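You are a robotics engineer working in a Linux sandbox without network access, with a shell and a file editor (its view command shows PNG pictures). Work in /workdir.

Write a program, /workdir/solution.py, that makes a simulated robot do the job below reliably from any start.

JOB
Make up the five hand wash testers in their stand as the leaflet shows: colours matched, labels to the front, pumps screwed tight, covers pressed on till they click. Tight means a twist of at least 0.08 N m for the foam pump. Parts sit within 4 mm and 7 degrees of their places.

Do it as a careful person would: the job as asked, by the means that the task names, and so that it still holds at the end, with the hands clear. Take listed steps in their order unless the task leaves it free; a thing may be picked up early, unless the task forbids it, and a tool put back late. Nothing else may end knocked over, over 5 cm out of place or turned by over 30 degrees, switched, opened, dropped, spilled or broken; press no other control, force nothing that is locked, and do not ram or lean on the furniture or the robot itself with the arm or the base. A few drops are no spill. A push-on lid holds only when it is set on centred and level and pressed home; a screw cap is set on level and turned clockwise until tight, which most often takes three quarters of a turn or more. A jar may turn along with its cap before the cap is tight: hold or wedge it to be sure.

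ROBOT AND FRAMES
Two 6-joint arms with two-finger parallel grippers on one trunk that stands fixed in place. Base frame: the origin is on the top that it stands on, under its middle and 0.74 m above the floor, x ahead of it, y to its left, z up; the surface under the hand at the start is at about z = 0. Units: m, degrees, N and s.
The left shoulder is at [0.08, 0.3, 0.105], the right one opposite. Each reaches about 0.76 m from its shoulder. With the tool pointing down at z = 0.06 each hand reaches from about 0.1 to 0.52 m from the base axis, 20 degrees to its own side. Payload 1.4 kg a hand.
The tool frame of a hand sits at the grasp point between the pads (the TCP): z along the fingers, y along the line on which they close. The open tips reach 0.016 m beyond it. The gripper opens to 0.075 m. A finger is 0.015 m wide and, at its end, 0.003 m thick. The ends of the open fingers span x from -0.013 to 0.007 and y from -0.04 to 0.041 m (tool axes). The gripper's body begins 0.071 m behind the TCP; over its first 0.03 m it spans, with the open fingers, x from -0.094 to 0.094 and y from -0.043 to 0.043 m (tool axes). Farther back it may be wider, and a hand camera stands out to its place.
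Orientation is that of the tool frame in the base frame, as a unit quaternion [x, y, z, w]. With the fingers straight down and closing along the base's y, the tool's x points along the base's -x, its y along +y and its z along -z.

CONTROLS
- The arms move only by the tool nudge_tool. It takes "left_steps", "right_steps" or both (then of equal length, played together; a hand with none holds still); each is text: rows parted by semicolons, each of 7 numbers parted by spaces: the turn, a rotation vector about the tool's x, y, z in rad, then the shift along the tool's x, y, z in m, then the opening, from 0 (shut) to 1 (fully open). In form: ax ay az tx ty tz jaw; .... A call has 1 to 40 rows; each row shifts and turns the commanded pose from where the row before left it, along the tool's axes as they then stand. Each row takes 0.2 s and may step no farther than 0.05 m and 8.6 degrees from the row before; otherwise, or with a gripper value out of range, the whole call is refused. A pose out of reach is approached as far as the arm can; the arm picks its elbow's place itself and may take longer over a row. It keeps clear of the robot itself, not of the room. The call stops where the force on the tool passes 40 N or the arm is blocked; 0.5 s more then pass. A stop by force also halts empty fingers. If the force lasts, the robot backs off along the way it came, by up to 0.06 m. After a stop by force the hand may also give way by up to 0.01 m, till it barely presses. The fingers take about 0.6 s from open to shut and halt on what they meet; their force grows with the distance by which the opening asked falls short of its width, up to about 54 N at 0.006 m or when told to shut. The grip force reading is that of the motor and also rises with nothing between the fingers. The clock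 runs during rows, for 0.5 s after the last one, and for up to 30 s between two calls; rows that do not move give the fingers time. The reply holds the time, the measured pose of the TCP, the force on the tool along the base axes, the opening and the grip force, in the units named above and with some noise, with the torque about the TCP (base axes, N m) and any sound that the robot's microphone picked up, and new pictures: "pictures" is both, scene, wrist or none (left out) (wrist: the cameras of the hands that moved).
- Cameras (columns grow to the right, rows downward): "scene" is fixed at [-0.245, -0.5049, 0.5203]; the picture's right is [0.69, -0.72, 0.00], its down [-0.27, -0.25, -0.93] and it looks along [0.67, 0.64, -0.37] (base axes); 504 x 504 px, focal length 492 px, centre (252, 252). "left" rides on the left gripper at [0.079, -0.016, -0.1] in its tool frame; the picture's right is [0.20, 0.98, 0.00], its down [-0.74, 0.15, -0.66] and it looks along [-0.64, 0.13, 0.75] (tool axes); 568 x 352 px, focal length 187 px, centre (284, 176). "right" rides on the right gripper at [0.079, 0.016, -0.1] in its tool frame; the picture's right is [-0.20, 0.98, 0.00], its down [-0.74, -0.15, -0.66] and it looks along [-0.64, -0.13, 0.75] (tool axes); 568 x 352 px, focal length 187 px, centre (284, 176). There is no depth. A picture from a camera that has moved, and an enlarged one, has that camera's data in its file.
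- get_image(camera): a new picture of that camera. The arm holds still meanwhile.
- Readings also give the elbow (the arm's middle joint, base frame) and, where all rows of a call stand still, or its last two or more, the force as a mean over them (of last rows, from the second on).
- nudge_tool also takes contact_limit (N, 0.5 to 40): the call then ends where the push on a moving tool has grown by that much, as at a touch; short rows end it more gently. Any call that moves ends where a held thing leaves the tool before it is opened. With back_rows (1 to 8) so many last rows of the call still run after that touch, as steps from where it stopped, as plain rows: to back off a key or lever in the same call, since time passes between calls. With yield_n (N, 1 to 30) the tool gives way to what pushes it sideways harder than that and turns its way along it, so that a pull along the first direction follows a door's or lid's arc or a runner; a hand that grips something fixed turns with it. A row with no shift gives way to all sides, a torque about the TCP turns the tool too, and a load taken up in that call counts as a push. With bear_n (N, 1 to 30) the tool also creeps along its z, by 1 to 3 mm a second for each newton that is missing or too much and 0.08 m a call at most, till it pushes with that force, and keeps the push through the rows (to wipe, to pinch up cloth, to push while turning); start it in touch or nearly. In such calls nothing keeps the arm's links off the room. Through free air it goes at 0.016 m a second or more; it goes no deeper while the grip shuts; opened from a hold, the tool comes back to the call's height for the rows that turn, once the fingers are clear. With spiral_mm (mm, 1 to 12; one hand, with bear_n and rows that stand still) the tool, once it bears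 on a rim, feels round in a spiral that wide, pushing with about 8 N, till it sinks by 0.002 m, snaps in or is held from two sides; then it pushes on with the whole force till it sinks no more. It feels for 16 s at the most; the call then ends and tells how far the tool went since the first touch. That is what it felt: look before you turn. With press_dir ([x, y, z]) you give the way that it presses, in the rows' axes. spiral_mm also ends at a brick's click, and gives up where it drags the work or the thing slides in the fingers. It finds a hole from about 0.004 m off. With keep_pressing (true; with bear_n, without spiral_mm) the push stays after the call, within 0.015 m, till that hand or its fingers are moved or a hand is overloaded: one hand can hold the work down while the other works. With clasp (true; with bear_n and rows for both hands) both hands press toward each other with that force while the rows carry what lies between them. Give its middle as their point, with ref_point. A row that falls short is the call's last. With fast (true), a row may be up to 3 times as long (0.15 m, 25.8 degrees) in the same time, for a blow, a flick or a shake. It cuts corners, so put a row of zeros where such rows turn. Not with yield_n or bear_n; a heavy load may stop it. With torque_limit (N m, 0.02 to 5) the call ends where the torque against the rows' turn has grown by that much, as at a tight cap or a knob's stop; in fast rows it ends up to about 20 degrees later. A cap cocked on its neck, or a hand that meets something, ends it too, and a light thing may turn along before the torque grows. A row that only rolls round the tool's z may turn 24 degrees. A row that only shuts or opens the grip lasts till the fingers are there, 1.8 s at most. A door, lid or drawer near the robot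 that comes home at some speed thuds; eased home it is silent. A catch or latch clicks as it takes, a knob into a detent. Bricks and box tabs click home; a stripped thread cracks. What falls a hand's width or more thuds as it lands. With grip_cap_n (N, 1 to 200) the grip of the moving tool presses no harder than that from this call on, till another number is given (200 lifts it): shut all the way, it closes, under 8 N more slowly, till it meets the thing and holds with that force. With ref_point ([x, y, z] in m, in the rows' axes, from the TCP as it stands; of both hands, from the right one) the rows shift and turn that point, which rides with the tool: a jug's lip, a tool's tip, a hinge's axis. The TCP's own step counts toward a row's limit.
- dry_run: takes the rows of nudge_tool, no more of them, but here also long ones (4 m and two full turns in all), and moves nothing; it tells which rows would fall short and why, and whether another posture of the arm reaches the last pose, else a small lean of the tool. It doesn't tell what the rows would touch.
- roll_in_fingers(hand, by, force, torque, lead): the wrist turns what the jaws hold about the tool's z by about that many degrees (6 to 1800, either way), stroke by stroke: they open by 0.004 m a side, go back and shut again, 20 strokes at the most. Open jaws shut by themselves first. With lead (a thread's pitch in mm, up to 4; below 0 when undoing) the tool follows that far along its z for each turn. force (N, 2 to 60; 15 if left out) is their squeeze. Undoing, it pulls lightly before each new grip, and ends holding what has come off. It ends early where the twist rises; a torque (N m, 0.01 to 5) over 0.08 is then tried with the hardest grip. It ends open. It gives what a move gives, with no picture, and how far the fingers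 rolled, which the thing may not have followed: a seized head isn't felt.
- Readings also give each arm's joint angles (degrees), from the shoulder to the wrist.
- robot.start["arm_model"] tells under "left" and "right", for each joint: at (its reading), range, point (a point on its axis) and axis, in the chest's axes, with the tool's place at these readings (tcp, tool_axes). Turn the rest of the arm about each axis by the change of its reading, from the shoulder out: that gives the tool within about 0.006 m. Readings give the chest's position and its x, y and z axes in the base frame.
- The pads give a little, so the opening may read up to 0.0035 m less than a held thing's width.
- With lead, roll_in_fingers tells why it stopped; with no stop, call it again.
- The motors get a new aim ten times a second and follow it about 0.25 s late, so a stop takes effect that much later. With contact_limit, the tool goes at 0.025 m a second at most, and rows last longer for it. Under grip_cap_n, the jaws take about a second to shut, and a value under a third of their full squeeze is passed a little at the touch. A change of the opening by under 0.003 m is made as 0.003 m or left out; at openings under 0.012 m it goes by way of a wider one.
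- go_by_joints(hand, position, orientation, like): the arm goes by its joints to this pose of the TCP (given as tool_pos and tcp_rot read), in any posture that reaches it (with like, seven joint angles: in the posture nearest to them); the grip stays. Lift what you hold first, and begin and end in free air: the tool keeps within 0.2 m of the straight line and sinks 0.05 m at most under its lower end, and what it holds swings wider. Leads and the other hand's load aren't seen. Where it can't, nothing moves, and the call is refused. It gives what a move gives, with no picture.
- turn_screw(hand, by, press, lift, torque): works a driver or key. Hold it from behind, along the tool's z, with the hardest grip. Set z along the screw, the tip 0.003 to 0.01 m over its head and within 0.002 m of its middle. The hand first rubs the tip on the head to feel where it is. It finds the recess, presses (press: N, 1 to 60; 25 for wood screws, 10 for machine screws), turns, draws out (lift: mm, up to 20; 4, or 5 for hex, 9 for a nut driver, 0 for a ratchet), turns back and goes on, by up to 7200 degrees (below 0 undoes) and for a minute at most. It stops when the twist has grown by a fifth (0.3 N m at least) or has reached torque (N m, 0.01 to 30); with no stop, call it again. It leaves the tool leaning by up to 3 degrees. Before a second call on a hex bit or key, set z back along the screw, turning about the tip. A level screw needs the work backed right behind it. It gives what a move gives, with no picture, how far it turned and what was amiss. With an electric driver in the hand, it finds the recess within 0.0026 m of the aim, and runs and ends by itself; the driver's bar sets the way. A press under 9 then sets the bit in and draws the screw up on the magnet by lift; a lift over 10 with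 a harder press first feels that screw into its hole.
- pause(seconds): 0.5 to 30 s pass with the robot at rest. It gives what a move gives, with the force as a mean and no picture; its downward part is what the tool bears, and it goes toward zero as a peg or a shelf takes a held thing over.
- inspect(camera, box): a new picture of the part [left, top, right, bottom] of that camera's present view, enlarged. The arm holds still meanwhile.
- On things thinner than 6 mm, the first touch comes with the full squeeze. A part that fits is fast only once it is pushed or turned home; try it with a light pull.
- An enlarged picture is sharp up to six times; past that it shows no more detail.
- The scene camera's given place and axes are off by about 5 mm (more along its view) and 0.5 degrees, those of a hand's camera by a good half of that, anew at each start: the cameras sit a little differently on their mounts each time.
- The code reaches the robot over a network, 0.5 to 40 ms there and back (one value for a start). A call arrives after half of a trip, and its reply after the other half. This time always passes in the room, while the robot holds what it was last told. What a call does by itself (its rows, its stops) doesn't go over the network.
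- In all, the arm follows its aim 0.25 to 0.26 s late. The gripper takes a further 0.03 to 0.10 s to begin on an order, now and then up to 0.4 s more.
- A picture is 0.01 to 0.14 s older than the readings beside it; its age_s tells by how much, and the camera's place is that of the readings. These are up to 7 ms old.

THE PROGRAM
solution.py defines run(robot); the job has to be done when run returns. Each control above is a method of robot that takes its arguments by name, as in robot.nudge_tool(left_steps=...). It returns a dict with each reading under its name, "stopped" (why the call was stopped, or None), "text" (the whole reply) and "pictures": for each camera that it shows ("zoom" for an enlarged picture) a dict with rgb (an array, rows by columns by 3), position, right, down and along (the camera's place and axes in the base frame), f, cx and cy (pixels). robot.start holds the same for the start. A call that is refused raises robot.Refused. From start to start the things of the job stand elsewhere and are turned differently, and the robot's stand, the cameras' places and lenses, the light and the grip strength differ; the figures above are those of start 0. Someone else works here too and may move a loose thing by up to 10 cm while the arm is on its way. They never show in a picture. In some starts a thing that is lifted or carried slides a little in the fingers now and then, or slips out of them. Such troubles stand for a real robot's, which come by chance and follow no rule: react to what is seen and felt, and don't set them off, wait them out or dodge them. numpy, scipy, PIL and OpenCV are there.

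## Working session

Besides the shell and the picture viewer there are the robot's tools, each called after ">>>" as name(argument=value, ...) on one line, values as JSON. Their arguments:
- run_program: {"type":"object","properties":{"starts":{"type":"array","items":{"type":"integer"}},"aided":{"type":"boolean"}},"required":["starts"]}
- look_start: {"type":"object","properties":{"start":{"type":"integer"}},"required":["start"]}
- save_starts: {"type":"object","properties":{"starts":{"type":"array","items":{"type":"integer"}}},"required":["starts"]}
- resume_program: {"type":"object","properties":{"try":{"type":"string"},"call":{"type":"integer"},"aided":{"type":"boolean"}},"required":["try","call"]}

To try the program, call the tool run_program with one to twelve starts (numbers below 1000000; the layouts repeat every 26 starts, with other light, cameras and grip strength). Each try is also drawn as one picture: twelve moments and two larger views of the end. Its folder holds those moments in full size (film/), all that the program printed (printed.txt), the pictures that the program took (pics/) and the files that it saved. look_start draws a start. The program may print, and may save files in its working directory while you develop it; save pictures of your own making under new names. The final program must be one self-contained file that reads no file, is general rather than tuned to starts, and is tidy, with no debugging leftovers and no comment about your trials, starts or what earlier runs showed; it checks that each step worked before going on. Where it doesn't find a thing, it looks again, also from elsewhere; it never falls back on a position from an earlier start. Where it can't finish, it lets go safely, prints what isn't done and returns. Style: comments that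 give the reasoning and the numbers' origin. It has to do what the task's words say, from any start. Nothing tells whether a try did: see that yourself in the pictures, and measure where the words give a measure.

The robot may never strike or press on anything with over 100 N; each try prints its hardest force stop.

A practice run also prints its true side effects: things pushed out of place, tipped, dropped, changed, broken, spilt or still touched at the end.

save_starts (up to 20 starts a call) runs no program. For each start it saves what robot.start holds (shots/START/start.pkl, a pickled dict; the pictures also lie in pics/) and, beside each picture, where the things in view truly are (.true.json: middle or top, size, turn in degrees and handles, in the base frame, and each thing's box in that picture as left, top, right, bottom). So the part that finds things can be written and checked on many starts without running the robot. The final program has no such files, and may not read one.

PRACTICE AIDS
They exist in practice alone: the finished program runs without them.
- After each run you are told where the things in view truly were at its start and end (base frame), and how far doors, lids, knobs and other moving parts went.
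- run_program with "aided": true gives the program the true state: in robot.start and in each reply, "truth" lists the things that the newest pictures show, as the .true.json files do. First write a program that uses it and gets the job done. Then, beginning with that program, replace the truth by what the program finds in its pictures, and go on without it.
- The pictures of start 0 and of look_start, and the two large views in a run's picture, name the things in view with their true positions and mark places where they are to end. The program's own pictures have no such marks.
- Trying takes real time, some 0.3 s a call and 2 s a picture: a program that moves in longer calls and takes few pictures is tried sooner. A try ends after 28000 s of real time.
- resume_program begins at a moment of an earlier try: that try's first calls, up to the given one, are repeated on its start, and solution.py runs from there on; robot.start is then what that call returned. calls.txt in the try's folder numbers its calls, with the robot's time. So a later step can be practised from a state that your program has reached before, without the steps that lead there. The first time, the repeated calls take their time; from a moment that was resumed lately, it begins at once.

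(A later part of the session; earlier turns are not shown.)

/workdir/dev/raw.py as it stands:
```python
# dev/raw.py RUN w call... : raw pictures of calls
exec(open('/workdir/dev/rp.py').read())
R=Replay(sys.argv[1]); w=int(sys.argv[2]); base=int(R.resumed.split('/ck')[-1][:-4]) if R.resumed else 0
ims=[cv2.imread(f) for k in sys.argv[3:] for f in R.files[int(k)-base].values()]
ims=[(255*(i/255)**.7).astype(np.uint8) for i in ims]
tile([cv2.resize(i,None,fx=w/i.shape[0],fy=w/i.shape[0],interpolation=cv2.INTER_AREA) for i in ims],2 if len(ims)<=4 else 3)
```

>>> run_program(starts=[1014,1015,1016,1017,1018,1019,1020,1021,1022,1023,1024,1025])

```text
start 1014: the program ran to its end; ended at 2043 s after 1525 calls; force stops 0; side effects: none; picture: runs/041_start1014/film.png
truly, at the start (base frame, m): tester stand middle [0.286, 0.166, 0.017], turned -97.0 degrees; tester bottle middle [0.444, 0.204, 0.044], turned -13.0 degrees; tester bottle middle [0.251, 0.459, 0.044], turned 131.0 degrees; tester bottle middle [0.442, 0.346, 0.044], turned 136.0 degrees; tester bottle middle [0.46, 0.452, 0.044], turned 71.0 degrees; tester bottle middle [0.529, 0.442, 0.044], turned -170.0 degrees; foam pump middle [0.425, 0.03, 0.065], turned -98.0 degrees; pump cover middle [0.381, 0.318, 0.017], turned 85.0 degrees; foam pump middle [0.405, -0.119, 0.065], turned -48.0 degrees; pump cover middle [0.429, 0.264, 0.017], turned 111.0 degrees; foam pump middle [0.432, 0.079, 0.065], turned 2.0 degrees; pump cover middle [0.396, 0.422, 0.017], turned 76.0 degrees; foam pump middle [0.418, -0.02, 0.065], turned 52.0 degrees; pump cover middle [0.416, 0.145, 0.017], turned 96.0 degrees; foam pump middle [0.411, -0.069, 0.065], turned 102.0 degrees; pump cover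 middle [0.349, 0.492, 0.017], turned -128.0 degrees
truly, at the end (base frame, m): tester stand middle [0.286, 0.166, 0.017], turned -97.0 degrees; tester bottle middle [0.304, 0.316, 0.052], turned -97.0 degrees; tester bottle middle [0.295, 0.241, 0.052], turned -96.0 degrees; tester bottle middle [0.286, 0.165, 0.052], turned -97.0 degrees; tester bottle middle [0.278, 0.09, 0.052], turned -97.0 degrees; tester bottle middle [0.27, 0.014, 0.052], turned -97.0 degrees; foam pump middle [0.304, 0.316, 0.075], turned -79.0 degrees; pump cover middle [0.304, 0.316, 0.116], turned -13.0 degrees; foam pump middle [0.295, 0.241, 0.075], turned -51.0 degrees; pump cover middle [0.295, 0.241, 0.116], turned 32.0 degrees; foam pump middle [0.286, 0.165, 0.075], turned -9.0 degrees; pump cover middle [0.286, 0.165, 0.116], turned 91.0 degrees; foam pump middle [0.278, 0.09, 0.075], turned 45.0 degrees; pump cover middle [0.278, 0.09, 0.116], turned -54.0 degrees; foam pump middle [0.27, 0.014, 0.075], turned 34.0 degrees; pump cover middle [0.27, 0.014, 0.116], turned 106.0 degrees
the yellow bottle is not as it was
the pink bottle is not as it was
the green bottle is not as it was
the yellow bottle is not as it was
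the pink bottle is not as it was
the stand has been moved
the orange bottle is not as it was
the fingers did not close on the orange cover
All five testers are made up.
cpu 631 wall 3307

start 1015: the program ran to its end; ended at 908 s after 259 calls; force stops 0; side effects: none; picture: runs/041_start1015/film.png
truly, at the start (base frame, m): tester stand middle [0.319, 0.051, 0.017], turned -91.0 degrees; tester bottle middle [0.502, 0.119, 0.044], turned -78.0 degrees; tester bottle middle [0.495, 0.298, 0.044], turned 12.0 degrees; tester bottle middle [0.241, 0.229, 0.044], turned 2.0 degrees; tester bottle middle [0.512, 0.225, 0.044], turned 94.0 degrees; tester bottle middle [0.419, -0.004, 0.044], turned 155.0 degrees; foam pump middle [0.5, -0.055, 0.065], turned -90.0 degrees; pump cover middle [0.445, 0.229, 0.017], turned 79.0 degrees; foam pump middle [0.512, -0.261, 0.022], turned -121.0 degrees; pump cover middle [0.431, 0.163, 0.017], turned 105.0 degrees; foam pump middle [0.5, -0.005, 0.065], turned 10.0 degrees; pump cover middle [0.431, 0.298, 0.017], turned 105.0 degrees; foam pump middle [0.5, -0.105, 0.065], turned 60.0 degrees; pump cover middle [0.427, 0.086, 0.017], turned -153.0 degrees; foam pump middle [0.5, -0.155, 0.065], turned 110.0 degrees; pump cover middle [0.332, 0.387, 0.017], turned -160.0 degrees
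truly, at the end (base frame, m): tester stand middle [0.319, 0.051, 0.017], turned -91.0 degrees; tester bottle middle [0.502, 0.119, 0.044], turned -78.0 degrees; tester bottle middle [0.495, 0.298, 0.044], turned 12.0 degrees; tester bottle middle [0.241, 0.229, 0.044], turned 2.0 degrees; tester bottle middle [0.513, 0.225, 0.044], turned 94.0 degrees; tester bottle middle [0.419, -0.004, 0.044], turned 155.0 degrees; foam pump middle [0.5, -0.055, 0.065], turned -90.0 degrees; pump cover middle [0.445, 0.229, 0.017], turned 79.0 degrees; foam pump middle [0.512, -0.261, 0.022], turned -121.0 degrees; pump cover middle [0.431, 0.163, 0.017], turned 105.0 degrees; foam pump middle [0.5, -0.005, 0.065], turned 10.0 degrees; pump cover middle [0.431, 0.298, 0.017], turned 105.0 degrees; foam pump middle [0.5, -0.105, 0.065], turned 60.0 degrees; pump cover middle [0.427, 0.086, 0.017], turned -153.0 degrees; foam pump middle [0.5, -0.155, 0.065], turned 110.0 degrees; pump cover middle [0.332, 0.387, 0.017], turned -160.0 degrees
the stand has been moved
the stand has been moved
the stand has been moved
the stand has been moved
the stand has been moved
the blue bottle is not as it was
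the stand has been moved
the stand has been moved
the stand has been moved
the stand has been moved
the stand has been moved
the stand has been moved
the stand has been moved
the stand has been moved
the stand has been moved
the stand has been moved
the stand has been moved
the stand has been moved
the stand has been moved
the stand has been moved
the stand has been moved
the stand has been moved
the stand has been moved
the stand has been moved
the stand has been moved
the stand has been moved
the stand has been moved
the stand has been moved
the stand has been moved
the stand has been moved
the stand has been moved
the stand has been moved
the stand has been moved
the stand has been moved
the stand has been moved
the stand has been moved
the stand has been moved
the stand has been moved
the stand has been moved
the stand has been moved
the stand has been moved
the stand has been moved
the stand has been moved
the stand has been moved
the stand has been moved
the stand has been moved
the stand has been moved
the stand has been moved
the stand has been moved
the stand has been moved
the stand has been moved
the stand has been moved
the stand has been moved
the stand has been moved
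the stand has been moved
the stand has been moved
the stand has been moved
the stand has been moved
the stand has been moved
the stand has been moved
the stand has been moved
the stand has been moved
the stand has been moved
the stand has been moved
the stand has been moved
the stand has been moved
the stand has been moved
the stand has been moved
the stand has been moved
the stand has been moved
the stand has been moved
the stand has been moved
the stand has been moved
the stand has been moved
the stand has been moved
the stand has been moved
the stand has been moved
the stand has been moved
the stand has been moved
the stand has been moved
Not done: pink bottle, yellow bottle, green bottle, blue bottle, orange bottle, pink cover, yellow cover, green cover, blue cover, orange cover, pink pump, yellow pump, green pump, blue pump, orange pump
cpu 1509 wall 3217

start 1016: the program ran to its end; ended at 3308 s after 1710 calls; force stops 0; side effects: none; picture: runs/041_start1016/film.png
truly, at the start (base frame, m): tester stand middle [0.239, 0.097, 0.017], turned -93.0 degrees; tester bottle middle [0.531, 0.359, 0.044], turned 148.0 degrees; tester bottle middle [0.422, 0.091, 0.044], turned -129.0 degrees; tester bottle middle [0.48, -0.197, 0.044], turned -22.0 degrees; tester bottle middle [0.442, 0.365, 0.044], turned -85.0 degrees; tester bottle middle [0.424, 0.165, 0.044], turned 29.0 degrees; foam pump middle [0.4, -0.055, 0.065], turned -90.0 degrees; pump cover middle [0.332, 0.232, 0.017], turned 116.0 degrees; foam pump middle [0.406, -0.272, 0.022], turned -173.0 degrees; pump cover middle [0.359, 0.152, 0.017], turned 87.0 degrees; foam pump middle [0.4, -0.005, 0.065], turned 10.0 degrees; pump cover middle [0.403, 0.228, 0.017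], turned 91.0 degrees; foam pump middle [0.4, -0.105, 0.065], turned 60.0 degrees; pump cover middle [0.318, 0.063, 0.017], turned 90.0 degrees; foam pump middle [0.4, -0.155, 0.065], turned 110.0 degrees; pump cover middle [0.338, 0.329, 0.017], turned 107.0 degrees
truly, at the end (base frame, m): tester stand middle [0.239, 0.097, 0.017], turned -93.0 degrees; tester bottle middle [0.248, 0.249, 0.052], turned -93.0 degrees; tester bottle middle [0.244, 0.172, 0.052], turned -93.0 degrees; tester bottle middle [0.239, 0.096, 0.052], turned -93.0 degrees; tester bottle middle [0.235, 0.021, 0.052], turned -93.0 degrees; tester bottle middle [0.231, -0.055, 0.052], turned -94.0 degrees; foam pump middle [0.248, 0.249, 0.075], turned 65.0 degrees; pump cover middle [0.248, 0.249, 0.116], turned 151.0 degrees; foam pump middle [0.405, -0.277, 0.021], turned -98.0 degrees; pump cover middle [0.338, 0.143, 0.017], turned 55.0 degrees; foam pump middle [0.239, 0.096, 0.075], turned -78.0 degrees; pump cover middle [0.239, 0.096, 0.116], turned -38.0 degrees; foam pump middle [0.235, 0.021, 0.075], turned 83.0 degrees; pump cover middle [0.235, 0.021, 0.116], turned 37.0 degrees; foam pump middle [0.36, -0.186, 0.078], turned 137.0 degrees; pump cover middle [0.338, 0.329, 0.017], turned 107.0 degrees
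the left arm stopped: stopped in row 4 (left hand): the held thing left the tool; the commanded pose is now the measured one
the left arm was held up
the left arm was held up
the pink bottle is not as it was
the left arm was held up
the left arm was held up
the left arm was held up
the pink bottle is not as it was
the left arm was held up
the left arm was held up
the left arm was held up
the left arm was held up
the left arm was held up
the left arm was held up
the right arm was held up
the rack has been moved
the right arm was held up
the right arm was held up
the blue pump is not as it was
the rack has been moved
the orange pump is not in its place
the orange pump is not fast yet
the orange pump is not fast yet
the orange pump is not fast yet
the orange pump is not in its place
the orange pump is not fast yet
no hand can bring the yellow pump to its place
the yellow pump is not as it was
no hand can bring the yellow pump to its place
the right arm was held up
the right arm was held up
the right arm was held up
the right arm was held up
the right arm was held up
the right arm was held up
Not done: yellow cover, orange cover, yellow pump, orange pump
cpu 1100 wall 4669

start 1017: the program ran to its end; ended at 1471 s after 1130 calls; force stops 0; side effects: none; picture: runs/041_start1017/film.png
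truly, at the start (base frame, m): tester stand middle [0.196, 0.067, 0.017], turned -90.0 degrees; tester bottle middle [0.361, 0.172, 0.044], turned -175.0 degrees; tester bottle middle [0.366, 0.368, 0.044], turned 177.0 degrees; tester bottle middle [0.48, 0.376, 0.044], turned -154.0 degrees; tester bottle middle [0.352, 0.299, 0.044], turned 166.0 degrees; foam pump middle [0.364, -0.059, 0.065], turned -95.0 degrees; pump cover middle [0.339, 0.227, 0.017], turned 108.0 degrees; foam pump middle [0.352, -0.208, 0.065], turned -44.0 degrees; pump cover middle [0.317, 0.121, 0.017], turned 86.0 degrees; foam pump middle [0.368, -0.009, 0.065], turned 5.0 degrees; pump cover middle [0.27, 0.272, 0.017], turned 85.0 degrees; foam pump middle [0.36, -0.109, 0.065], turned 55.0 degrees; pump cover middle [0.273, -0.012, 0.017], turned 125.0 degrees; foam pump middle [0.356, -0.159, 0.065], turned 105.0 degrees; pump cover middle [0.286, 0.333, 0.017], turned 76.0 degrees; name card middle [0.352, -0.37, 0.021], turned -90.0 degrees
truly, at the end (base frame, m): tester stand middle [0.196, 0.067, 0.017], turned -90.0 degrees; tester bottle middle [0.197, 0.219, 0.052], turned -89.0 degrees; tester bottle middle [0.196, 0.143, 0.052], turned -90.0 degrees; tester bottle middle [0.195, 0.067, 0.052], turned -90.0 degrees; tester bottle middle [0.195, -0.009, 0.052], turned -89.0 degrees; tester bottle middle [0.195, -0.085, 0.052], turned -90.0 degrees; foam pump middle [0.197, 0.219, 0.075], turned -149.0 degrees; pump cover middle [0.197, 0.219, 0.116], turned 63.0 degrees; foam pump middle [0.196, 0.143, 0.075], turned 5.0 degrees; pump cover middle [0.196, 0.143, 0.116], turned 71.0 degrees; foam pump middle [0.195, 0.067, 0.075], turned -22.0 degrees; pump cover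 middle [0.195, 0.067, 0.116], turned 55.0 degrees; foam pump middle [0.195, -0.009, 0.075], turned 76.0 degrees; pump cover middle [0.195, -0.009, 0.116], turned 176.0 degrees; foam pump middle [0.195, -0.085, 0.075], turned 120.0 degrees; pump cover middle [0.195, -0.085, 0.116], turned -83.0 degrees
the pink pump is not fast yet
All five testers are made up.
cpu 208 wall 2201

start 1018: the program ran to its end; ended at 1832 s after 1409 calls; force stops 0; side effects: none; picture: runs/041_start1018/film.png
truly, at the start (base frame, m): tester stand middle [0.249, 0.087, 0.017], turned -97.0 degrees; tester bottle middle [0.263, -0.159, 0.044], turned -173.0 degrees; tester bottle middle [0.2, 0.365, 0.044], turned 74.0 degrees; tester bottle middle [0.363, 0.034, 0.044], turned -50.0 degrees; tester bottle middle [0.438, 0.257, 0.044], turned 76.0 degrees; tester bottle middle [0.465, 0.165, 0.044], turned 156.0 degrees; foam pump middle [0.453, -0.02, 0.065], turned -90.0 degrees; pump cover middle [0.362, 0.231, 0.017], turned -143.0 degrees; foam pump middle [0.473, -0.208, 0.022], turned 53.0 degrees; pump cover middle [0.437, 0.099, 0.017], turned 88.0 degrees; foam pump middle [0.453, 0.03, 0.065], turned 10.0 degrees; pump cover middle [0.384, 0.341, 0.017], turned 101.0 degrees; foam pump middle [0.453, -0.07, 0.065], turned 60.0 degrees; pump cover middle [0.397, 0.154, 0.017], turned 102.0 degrees; foam pump middle [0.453, -0.12, 0.065], turned 110.0 degrees; pump cover middle [0.499, 0.383, 0.017], turned 52.0 degrees
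truly, at the end (base frame, m): tester stand middle [0.25, 0.087, 0.017], turned -97.0 degrees; tester bottle middle [0.268, 0.237, 0.052], turned -96.0 degrees; tester bottle middle [0.259, 0.162, 0.052], turned -97.0 degrees; tester bottle middle [0.25, 0.086, 0.052], turned -97.0 degrees; tester bottle middle [0.24, 0.011, 0.052], turned -97.0 degrees; tester bottle middle [0.232, -0.065, 0.052], turned -97.0 degrees; foam pump middle [0.268, 0.237, 0.075], turned -118.0 degrees; pump cover middle [0.268, 0.237, 0.116], turned -107.0 degrees; foam pump middle [0.259, 0.162, 0.075], turned 168.0 degrees; pump cover middle [0.259, 0.162, 0.116], turned 104.0 degrees; foam pump middle [0.25, 0.086, 0.075], turned 28.0 degrees; pump cover middle [0.25, 0.086, 0.116], turned 75.0 degrees; foam pump middle [0.24, 0.011, 0.075], turned 53.0 degrees; pump cover middle [0.24, 0.011, 0.116], turned 93.0 degrees; foam pump middle [0.232, -0.065, 0.075], turned 102.0 degrees; pump cover middle [0.232, -0.065, 0.116], turned -3.0 degrees
the left arm stopped: stopped in row 4 (left hand): the held thing left the tool; the commanded pose is now the measured one
the green pump is not in its place
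All five testers are made up.
cpu 406 wall 2879

start 1019: the program ran to its end; ended at 1417 s after 1157 calls; force stops 0; side effects: none; picture: runs/041_start1019/film.png
truly, at the start (base frame, m): tester stand middle [0.221, 0.167, 0.017], turned -82.0 degrees; tester bottle middle [0.322, 0.031, 0.044], turned -83.0 degrees; tester bottle middle [0.408, 0.476, 0.044], turned 136.0 degrees; tester bottle middle [0.422, 0.212, 0.044], turned 159.0 degrees; tester bottle middle [0.39, 0.401, 0.044], turned 122.0 degrees; tester bottle middle [0.258, 0.41, 0.044], turned 110.0 degrees; foam pump middle [0.408, 0.051, 0.065], turned -90.0 degrees; pump cover middle [0.393, 0.309, 0.017], turned 66.0 degrees; foam pump middle [0.407, -0.169, 0.022], turned -126.0 degrees; pump cover middle [0.357, 0.24, 0.017], turned 78.0 degrees; foam pump middle [0.408, 0.101, 0.065], turned 10.0 degrees; pump cover middle [0.333, 0.332, 0.017], turned 72.0 degrees; foam pump middle [0.409, 0.001, 0.065], turned 60.0 degrees; pump cover middle [0.341, 0.182, 0.017], turned 56.0 degrees; foam pump middle [0.409, -0.049, 0.065], turned 110.0 degrees; pump cover middle [0.322, 0.495, 0.017], turned -103.0 degrees
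truly, at the end (base frame, m): tester stand middle [0.221, 0.167, 0.017], turned -82.0 degrees; tester bottle middle [0.201, 0.317, 0.052], turned -82.0 degrees; tester bottle middle [0.211, 0.242, 0.052], turned -81.0 degrees; tester bottle middle [0.22, 0.166, 0.052], turned -82.0 degrees; tester bottle middle [0.23, 0.092, 0.052], turned -83.0 degrees; tester bottle middle [0.241, 0.016, 0.052], turned -81.0 degrees; foam pump middle [0.201, 0.317, 0.075], turned -52.0 degrees; pump cover middle [0.201, 0.317, 0.116], turned 83.0 degrees; foam pump middle [0.211, 0.242, 0.075], turned 153.0 degrees; pump cover middle [0.211, 0.242, 0.116], turned 15.0 degrees; foam pump middle [0.22, 0.166, 0.075], turned 12.0 degrees; pump cover middle [0.22, 0.166, 0.116], turned 8.0 degrees; foam pump middle [0.23, 0.092, 0.075], turned 37.0 degrees; pump cover middle [0.23, 0.092, 0.116], turned -47.0 degrees; foam pump middle [0.241, 0.016, 0.075], turned 136.0 degrees; pump cover middle [0.241, 0.016, 0.116], turned -12.0 degrees
All five testers are made up.
cpu 213 wall 2189

start 1020: the program ran to its end; ended at 1876 s after 1495 calls; force stops 0; side effects: none; picture: runs/041_start1020/film.png
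truly, at the start (base frame, m): tester stand middle [0.234, 0.054, 0.017], turned -83.0 degrees; tester bottle middle [0.217, 0.361, 0.044], turned -32.0 degrees; tester bottle middle [0.318, 0.417, 0.044], turned 29.0 degrees; tester bottle middle [0.498, -0.235, 0.044], turned 16.0 degrees; tester bottle middle [0.424, 0.187, 0.044], turned 158.0 degrees; tester bottle middle [0.455, 0.349, 0.044], turned 171.0 degrees; foam pump middle [0.4, -0.055, 0.065], turned -90.0 degrees; pump cover middle [0.437, 0.12, 0.017], turned 119.0 degrees; foam pump middle [0.382, -0.286, 0.022], turned -133.0 degrees; pump cover middle [0.331, 0.139, 0.017], turned 107.0 degrees; foam pump middle [0.4, -0.005, 0.065], turned 10.0 degrees; pump cover middle [0.445, 0.263, 0.017], turned 86.0 degrees; foam pump middle [0.4, -0.105, 0.065], turned 60.0 degrees; pump cover middle [0.341, 0.068, 0.017], turned 82.0 degrees; foam pump middle [0.4, -0.155, 0.065], turned 110.0 degrees; pump cover middle [0.32, 0.338, 0.017], turned 71.0 degrees
truly, at the end (base frame, m): tester stand middle [0.234, 0.054, 0.017], turned -83.0 degrees; tester bottle middle [0.215, 0.204, 0.052], turned -81.0 degrees; tester bottle middle [0.225, 0.129, 0.052], turned -83.0 degrees; tester bottle middle [0.235, 0.053, 0.052], turned -83.0 degrees; tester bottle middle [0.243, -0.021, 0.052], turned -81.0 degrees; tester bottle middle [0.254, -0.097, 0.052], turned -83.0 degrees; foam pump middle [0.215, 0.204, 0.075], turned -86.0 degrees; pump cover middle [0.215, 0.204, 0.116], turned 114.0 degrees; foam pump middle [0.225, 0.129, 0.075], turned -82.0 degrees; pump cover middle [0.225, 0.129, 0.116], turned 113.0 degrees; foam pump middle [0.235, 0.053, 0.075], turned 16.0 degrees; pump cover middle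 [0.235, 0.053, 0.116], turned -4.0 degrees; foam pump middle [0.243, -0.021, 0.075], turned 8.0 degrees; pump cover middle [0.243, -0.021, 0.116], turned 57.0 degrees; foam pump middle [0.254, -0.097, 0.075], turned 153.0 degrees; pump cover middle [0.254, -0.097, 0.116], turned -30.0 degrees
the left arm stopped: stopped in row 6 (left hand): the held thing left the tool; the commanded pose is now the measured one
the left arm stopped: stopped in row 4 (left hand): the held thing left the tool; the commanded pose is now the measured one
All five testers are made up.
cpu 365 wall 2842

start 1021: the program ran to its end; ended at 1532 s after 1247 calls; force stops 0; side effects: none; picture: runs/041_start1021/film.png
truly, at the start (base frame, m): tester stand middle [0.246, 0.131, 0.017], turned -97.0 degrees; tester bottle middle [0.341, 0.048, 0.044], turned -94.0 degrees; tester bottle middle [0.538, 0.435, 0.044], turned 147.0 degrees; tester bottle middle [0.436, 0.237, 0.044], turned 81.0 degrees; tester bottle middle [0.192, 0.369, 0.044], turned -9.0 degrees; tester bottle middle [0.45, 0.374, 0.044], turned 176.0 degrees; foam pump middle [0.431, 0.001, 0.065], turned -89.0 degrees; pump cover middle [0.375, 0.267, 0.017], turned 92.0 degrees; foam pump middle [0.433, -0.149, 0.065], turned -39.0 degrees; pump cover middle [0.451, 0.136, 0.017], turned 119.0 degrees; foam pump middle [0.43, 0.051, 0.065], turned 11.0 degrees; pump cover middle [0.303, 0.405, 0.017], turned 110.0 degrees; foam pump middle [0.432, -0.049, 0.065], turned 61.0 degrees; pump cover middle [0.367, 0.149, 0.017], turned 86.0 degrees; foam pump middle [0.433, -0.099, 0.065], turned 111.0 degrees; pump cover middle [0.38, 0.339, 0.017], turned -28.0 degrees
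truly, at the end (base frame, m): tester stand middle [0.246, 0.131, 0.017], turned -97.0 degrees; tester bottle middle [0.263, 0.282, 0.052], turned -97.0 degrees; tester bottle middle [0.255, 0.206, 0.052], turned -97.0 degrees; tester bottle middle [0.246, 0.131, 0.052], turned -97.0 degrees; tester bottle middle [0.238, 0.056, 0.052], turned -97.0 degrees; tester bottle middle [0.229, -0.02, 0.052], turned -96.0 degrees; foam pump middle [0.263, 0.282, 0.075], turned 23.0 degrees; pump cover middle [0.263, 0.282, 0.116], turned 45.0 degrees; foam pump middle [0.255, 0.206, 0.075], turned -57.0 degrees; pump cover middle [0.255, 0.206, 0.116], turned 28.0 degrees; foam pump middle [0.246, 0.131, 0.075], turned -8.0 degrees; pump cover middle [0.246, 0.131, 0.116], turned 63.0 degrees; foam pump middle [0.238, 0.056, 0.075], turned -17.0 degrees; pump cover middle [0.238, 0.056, 0.116], turned 14.0 degrees; foam pump middle [0.229, -0.02, 0.075], turned 149.0 degrees; pump cover middle [0.229, -0.02, 0.116], turned -139.0 degrees
All five testers are made up.
cpu 273 wall 2412

start 1022: the program ran to its end; ended at 1513 s after 1281 calls; force stops 0; side effects: none; picture: runs/041_start1022/film.png
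truly, at the start (base frame, m): tester stand middle [0.302, 0.087, 0.017], turned -95.0 degrees; tester bottle middle [0.52, 0.146, 0.044], turned -98.0 degrees; tester bottle middle [0.508, 0.381, 0.044], turned -173.0 degrees; tester bottle middle [0.479, 0.086, 0.044], turned 3.0 degrees; tester bottle middle [0.496, 0.246, 0.044], turned -102.0 degrees; tester bottle middle [0.298, 0.342, 0.044], turned 10.0 degrees; foam pump middle [0.5, -0.055, 0.065], turned -90.0 degrees; pump cover middle [0.398, 0.222, 0.017], turned 108.0 degrees; foam pump middle [0.496, -0.268, 0.017], turned -122.0 degrees; pump cover middle [0.408, 0.14, 0.017], turned 105.0 degrees; foam pump middle [0.5, -0.005, 0.065], turned 10.0 degrees; pump cover middle [0.379, 0.352, 0.017], turned 55.0 degrees; foam pump middle [0.5, -0.105, 0.065], turned 60.0 degrees; pump cover middle [0.388, 0.08, 0.017], turned 171.0 degrees; foam pump middle [0.5, -0.155, 0.065], turned 110.0 degrees; pump cover middle [0.436, 0.336, 0.017], turned 86.0 degrees
truly, at the end (base frame, m): tester stand middle [0.302, 0.087, 0.017], turned -95.0 degrees; tester bottle middle [0.315, 0.238, 0.052], turned -95.0 degrees; tester bottle middle [0.308, 0.162, 0.052], turned -95.0 degrees; tester bottle middle [0.301, 0.088, 0.052], turned -95.0 degrees; tester bottle middle [0.296, 0.012, 0.052], turned -95.0 degrees; tester bottle middle [0.288, -0.064, 0.052], turned -95.0 degrees; foam pump middle [0.315, 0.238, 0.075], turned -115.0 degrees; pump cover middle [0.315, 0.238, 0.116], turned 151.0 degrees; foam pump middle [0.308, 0.162, 0.075], turned 162.0 degrees; pump cover middle [0.308, 0.162, 0.116], turned 147.0 degrees; foam pump middle [0.301, 0.088, 0.075], turned -15.0 degrees; pump cover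 middle [0.301, 0.088, 0.116], turned 39.0 degrees; foam pump middle [0.296, 0.012, 0.075], turned 84.0 degrees; pump cover middle [0.296, 0.012, 0.116], turned -133.0 degrees; foam pump middle [0.288, -0.064, 0.075], turned 147.0 degrees; pump cover middle [0.288, -0.064, 0.116], turned 128.0 degrees
the left arm stopped: stopped in row 16 (left hand): the held thing left the tool; the commanded pose is now the measured one
All five testers are made up.
cpu 248 wall 2364

start 1023: the program ran to its end; ended at 1591 s after 1217 calls; force stops 0; side effects: none; picture: runs/041_start1023/film.png
truly, at the start (base frame, m): tester stand middle [0.153, 0.031, 0.017], turned -95.0 degrees; tester bottle middle [0.362, 0.189, 0.044], turned -78.0 degrees; tester bottle middle [0.368, 0.378, 0.044], turned 106.0 degrees; tester bottle middle [0.259, -0.016, 0.044], turned 34.0 degrees; tester bottle middle [0.524, 0.372, 0.044], turned -10.0 degrees; tester bottle middle [0.171, 0.326, 0.044], turned -73.0 degrees; foam pump middle [0.357, -0.062, 0.065], turned -91.0 degrees; pump cover middle [0.257, 0.233, 0.017], turned 110.0 degrees; foam pump middle [0.363, -0.254, 0.022], turned 138.0 degrees; pump cover middle [0.264, 0.153, 0.017], turned 111.0 degrees; foam pump middle [0.358, -0.012, 0.065], turned 9.0 degrees; pump cover middle [0.354, 0.275, 0.017], turned 91.0 degrees; foam pump middle [0.356, -0.112, 0.065], turned 59.0 degrees; pump cover middle [0.252, 0.092, 0.017], turned 76.0 degrees; foam pump middle [0.355, -0.162, 0.065], turned 109.0 degrees; pump cover middle [0.3, 0.37, 0.017], turned 82.0 degrees
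truly, at the end (base frame, m): tester stand middle [0.153, 0.031, 0.017], turned -95.0 degrees; tester bottle middle [0.166, 0.183, 0.052], turned -93.0 degrees; tester bottle middle [0.159, 0.107, 0.052], turned -95.0 degrees; tester bottle middle [0.154, 0.032, 0.052], turned -95.0 degrees; tester bottle middle [0.147, -0.044, 0.052], turned -94.0 degrees; tester bottle middle [0.142, -0.12, 0.052], turned -93.0 degrees; foam pump middle [0.166, 0.183, 0.075], turned -84.0 degrees; pump cover middle [0.166, 0.183, 0.116], turned 20.0 degrees; foam pump middle [0.159, 0.107, 0.075], turned 37.0 degrees; pump cover middle [0.159, 0.107, 0.116], turned 109.0 degrees; foam pump middle [0.154, 0.032, 0.075], turned -95.0 degrees; pump cover middle [0.154, 0.032, 0.116], turned -2.0 degrees; foam pump middle [0.147, -0.044, 0.075], turned 69.0 degrees; pump cover middle [0.147, -0.044, 0.116], turned 59.0 degrees; foam pump middle [0.142, -0.12, 0.075], turned 110.0 degrees; pump cover middle [0.142, -0.12, 0.116], turned -128.0 degrees
the left arm stopped: stopped in row 5 (left hand): the held thing left the tool; the commanded pose is now the measured one
All five testers are made up.
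cpu 280 wall 2461

start 1024: the program ran to its end; ended at 1555 s after 1215 calls; force stops 0; side effects: none; picture: runs/041_start1024/film.png
truly, at the start (base frame, m): tester stand middle [0.335, 0.07, 0.017], turned -90.0 degrees; tester bottle middle [0.499, 0.081, 0.044], turned -169.0 degrees; tester bottle middle [0.414, 0.368, 0.044], turned -2.0 degrees; tester bottle middle [0.227, 0.019, 0.044], turned 11.0 degrees; tester bottle middle [0.524, 0.197, 0.044], turned -115.0 degrees; tester bottle middle [0.484, 0.367, 0.044], turned -137.0 degrees; foam pump middle [0.445, -0.072, 0.065], turned -90.0 degrees; pump cover middle [0.465, 0.235, 0.017], turned 94.0 degrees; foam pump middle [0.444, -0.222, 0.065], turned -40.0 degrees; pump cover middle [0.455, 0.15, 0.017], turned 79.0 degrees; foam pump middle [0.445, -0.022, 0.065], turned 10.0 degrees; pump cover middle [0.339, 0.323, 0.017], turned 58.0 degrees; foam pump middle [0.445, -0.122, 0.065], turned 60.0 degrees; pump cover middle [0.439, 0.044, 0.017], turned 12.0 degrees; foam pump middle [0.444, -0.172, 0.065], turned 110.0 degrees; pump cover middle [0.28, 0.365, 0.017], turned 107.0 degrees
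truly, at the end (base frame, m): tester stand middle [0.335, 0.07, 0.017], turned -90.0 degrees; tester bottle middle [0.335, 0.222, 0.052], turned -91.0 degrees; tester bottle middle [0.335, 0.146, 0.052], turned -89.0 degrees; tester bottle middle [0.335, 0.07, 0.052], turned -88.0 degrees; tester bottle middle [0.335, -0.006, 0.052], turned -89.0 degrees; tester bottle middle [0.335, -0.082, 0.052], turned -91.0 degrees; foam pump middle [0.335, 0.222, 0.075], turned -153.0 degrees; pump cover middle [0.335, 0.222, 0.116], turned 50.0 degrees; foam pump middle [0.335, 0.146, 0.075], turned -42.0 degrees; pump cover middle [0.335, 0.146, 0.116], turned 117.0 degrees; foam pump middle [0.335, 0.07, 0.075], turned -24.0 degrees; pump cover middle [0.335, 0.07, 0.116], turned -47.0 degrees; foam pump middle [0.335, -0.006, 0.075], turned 9.0 degrees; pump cover middle [0.335, -0.006, 0.116], turned 60.0 degrees; foam pump middle [0.335, -0.082, 0.075], turned 142.0 degrees; pump cover middle [0.335, -0.082, 0.116], turned -14.0 degrees
All five testers are made up.
cpu 239 wall 2307

start 1025: the program ran to its end; ended at 1486 s after 1167 calls; force stops 0; side effects: none; picture: runs/041_start1025/film.png
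truly, at the start (base frame, m): tester stand middle [0.302, 0.144, 0.017], turned -88.0 degrees; tester bottle middle [0.441, 0.41, 0.044], turned 119.0 degrees; tester bottle middle [0.187, 0.401, 0.044], turned 112.0 degrees; tester bottle middle [0.165, 0.065, 0.044], turned 40.0 degrees; tester bottle middle [0.549, 0.399, 0.044], turned 121.0 degrees; tester bottle middle [0.461, 0.277, 0.044], turned 83.0 degrees; foam pump middle [0.457, -0.012, 0.065], turned -92.0 degrees; pump cover middle [0.383, 0.265, 0.017], turned 71.0 degrees; foam pump middle [0.451, -0.209, 0.022], turned 134.0 degrees; pump cover middle [0.473, 0.156, 0.017], turned 41.0 degrees; foam pump middle [0.459, 0.038, 0.065], turned 8.0 degrees; pump cover middle [0.402, 0.323, 0.017], turned 74.0 degrees; foam pump middle [0.455, -0.062, 0.065], turned 58.0 degrees; pump cover middle [0.41, 0.103, 0.017], turned 87.0 degrees; foam pump middle [0.453, -0.112, 0.065], turned 108.0 degrees; pump cover middle [0.273, 0.447, 0.017], turned 97.0 degrees
truly, at the end (base frame, m): tester stand middle [0.302, 0.144, 0.017], turned -88.0 degrees; tester bottle middle [0.295, 0.295, 0.052], turned -87.0 degrees; tester bottle middle [0.299, 0.219, 0.052], turned -88.0 degrees; tester bottle middle [0.305, 0.067, 0.052], turned -87.0 degrees; tester bottle middle [0.308, -0.008, 0.052], turned -88.0 degrees; foam pump middle [0.295, 0.295, 0.075], turned -164.0 degrees; pump cover middle [0.295, 0.295, 0.116], turned -1.0 degrees; foam pump middle [0.299, 0.219, 0.075], turned -130.0 degrees; pump cover middle [0.299, 0.219, 0.116], turned 88.0 degrees; foam pump middle [0.305, 0.067, 0.075], turned -11.0 degrees; pump cover middle [0.305, 0.067, 0.116], turned -28.0 degrees; foam pump middle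 [0.308, -0.008, 0.075], turned 139.0 degrees; pump cover middle [0.308, -0.008, 0.116], turned -53.0 degrees; figure four tile middle [0.356, -0.281, 0.032], turned -92.0 degrees; figure nine tile middle [0.354, -0.337, 0.032], turned -92.0 degrees; figure seven tile middle [0.352, -0.393, 0.032], turned -92.0 degrees
the left arm stopped: stopped in row 4 (left hand): the held thing left the tool; the commanded pose is now the measured one
All five testers are made up.
cpu 231 wall 2261
```

```bash
cd /workdir
head -12 runs/041_start1015/trace.txt | cut -c1-170; python3 dev/raw.py runs/041_start1015 300 6 12 15 26 29 31 2>&1 | tail -2; grep -n "get_image" runs/041_start1015/calls.txt | head -12 | cut -c1-60
```

```text
   26s c18    shift left [207.4, 299.3, 299.2]
   42s c31 SURVEY ['orange cover'] wall 446.6 cpu 112
   42s c33   RELOCATE stand 0.0 False
   42s c33   MOVED pink bottle False 0.0 0.0 0.0 / 0.0 0.0 0.0 [26.  0.] 
   42s c33   MOVED yellow bottle False 0.0 0.0 0.0 / 0.0 0.0 0.0 [19.  0.] 
   42s c33   MOVED blue bottle False 0.0 0.0 0.0 / 0.0 0.0 0.0 [14.  0.] 
   42s c33   MOVED orange bottle False 0.0 0.0 0.0 / 0.0 0.0 0.0 [35.  0.] 
   42s c33   MOVED pink cover False 0.0 0.0 0.0 / 0.0 0.0 0.0 [13.  0.] 
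   42s c33   MOVED yellow cover False 0.0 0.0 0.0 / 0.0 0.0 0.0 [14.  0.] 
   42s c33   MOVED green cover False 0.0 0.0 0.0 / 0.0 0.0 0.0 [13.  0.] 
   42s c33   MOVED blue cover False 0.0 0.0 0.0 / 0.0 0.0 0.0 [15.  0.] 
   42s c33   MOVED pink pump False 0.0 0.0 0.0 / 0.0 0.0 0.0 [13.  0.] 
7:7 9.5 s get_image
10:10 14.4 s get_image
13:13 20.8 s get_image
16:16 23.3 s get_image
21:21 28.3 s get_image
24:24 33.2 s get_image
27:27 39.5 s get_image
30:30 41.9 s get_image
31:31 42.0 s get_image
32:32 72.0 s get_image
33:33 72.3 s get_image
34:34 74.4 s get_image
```

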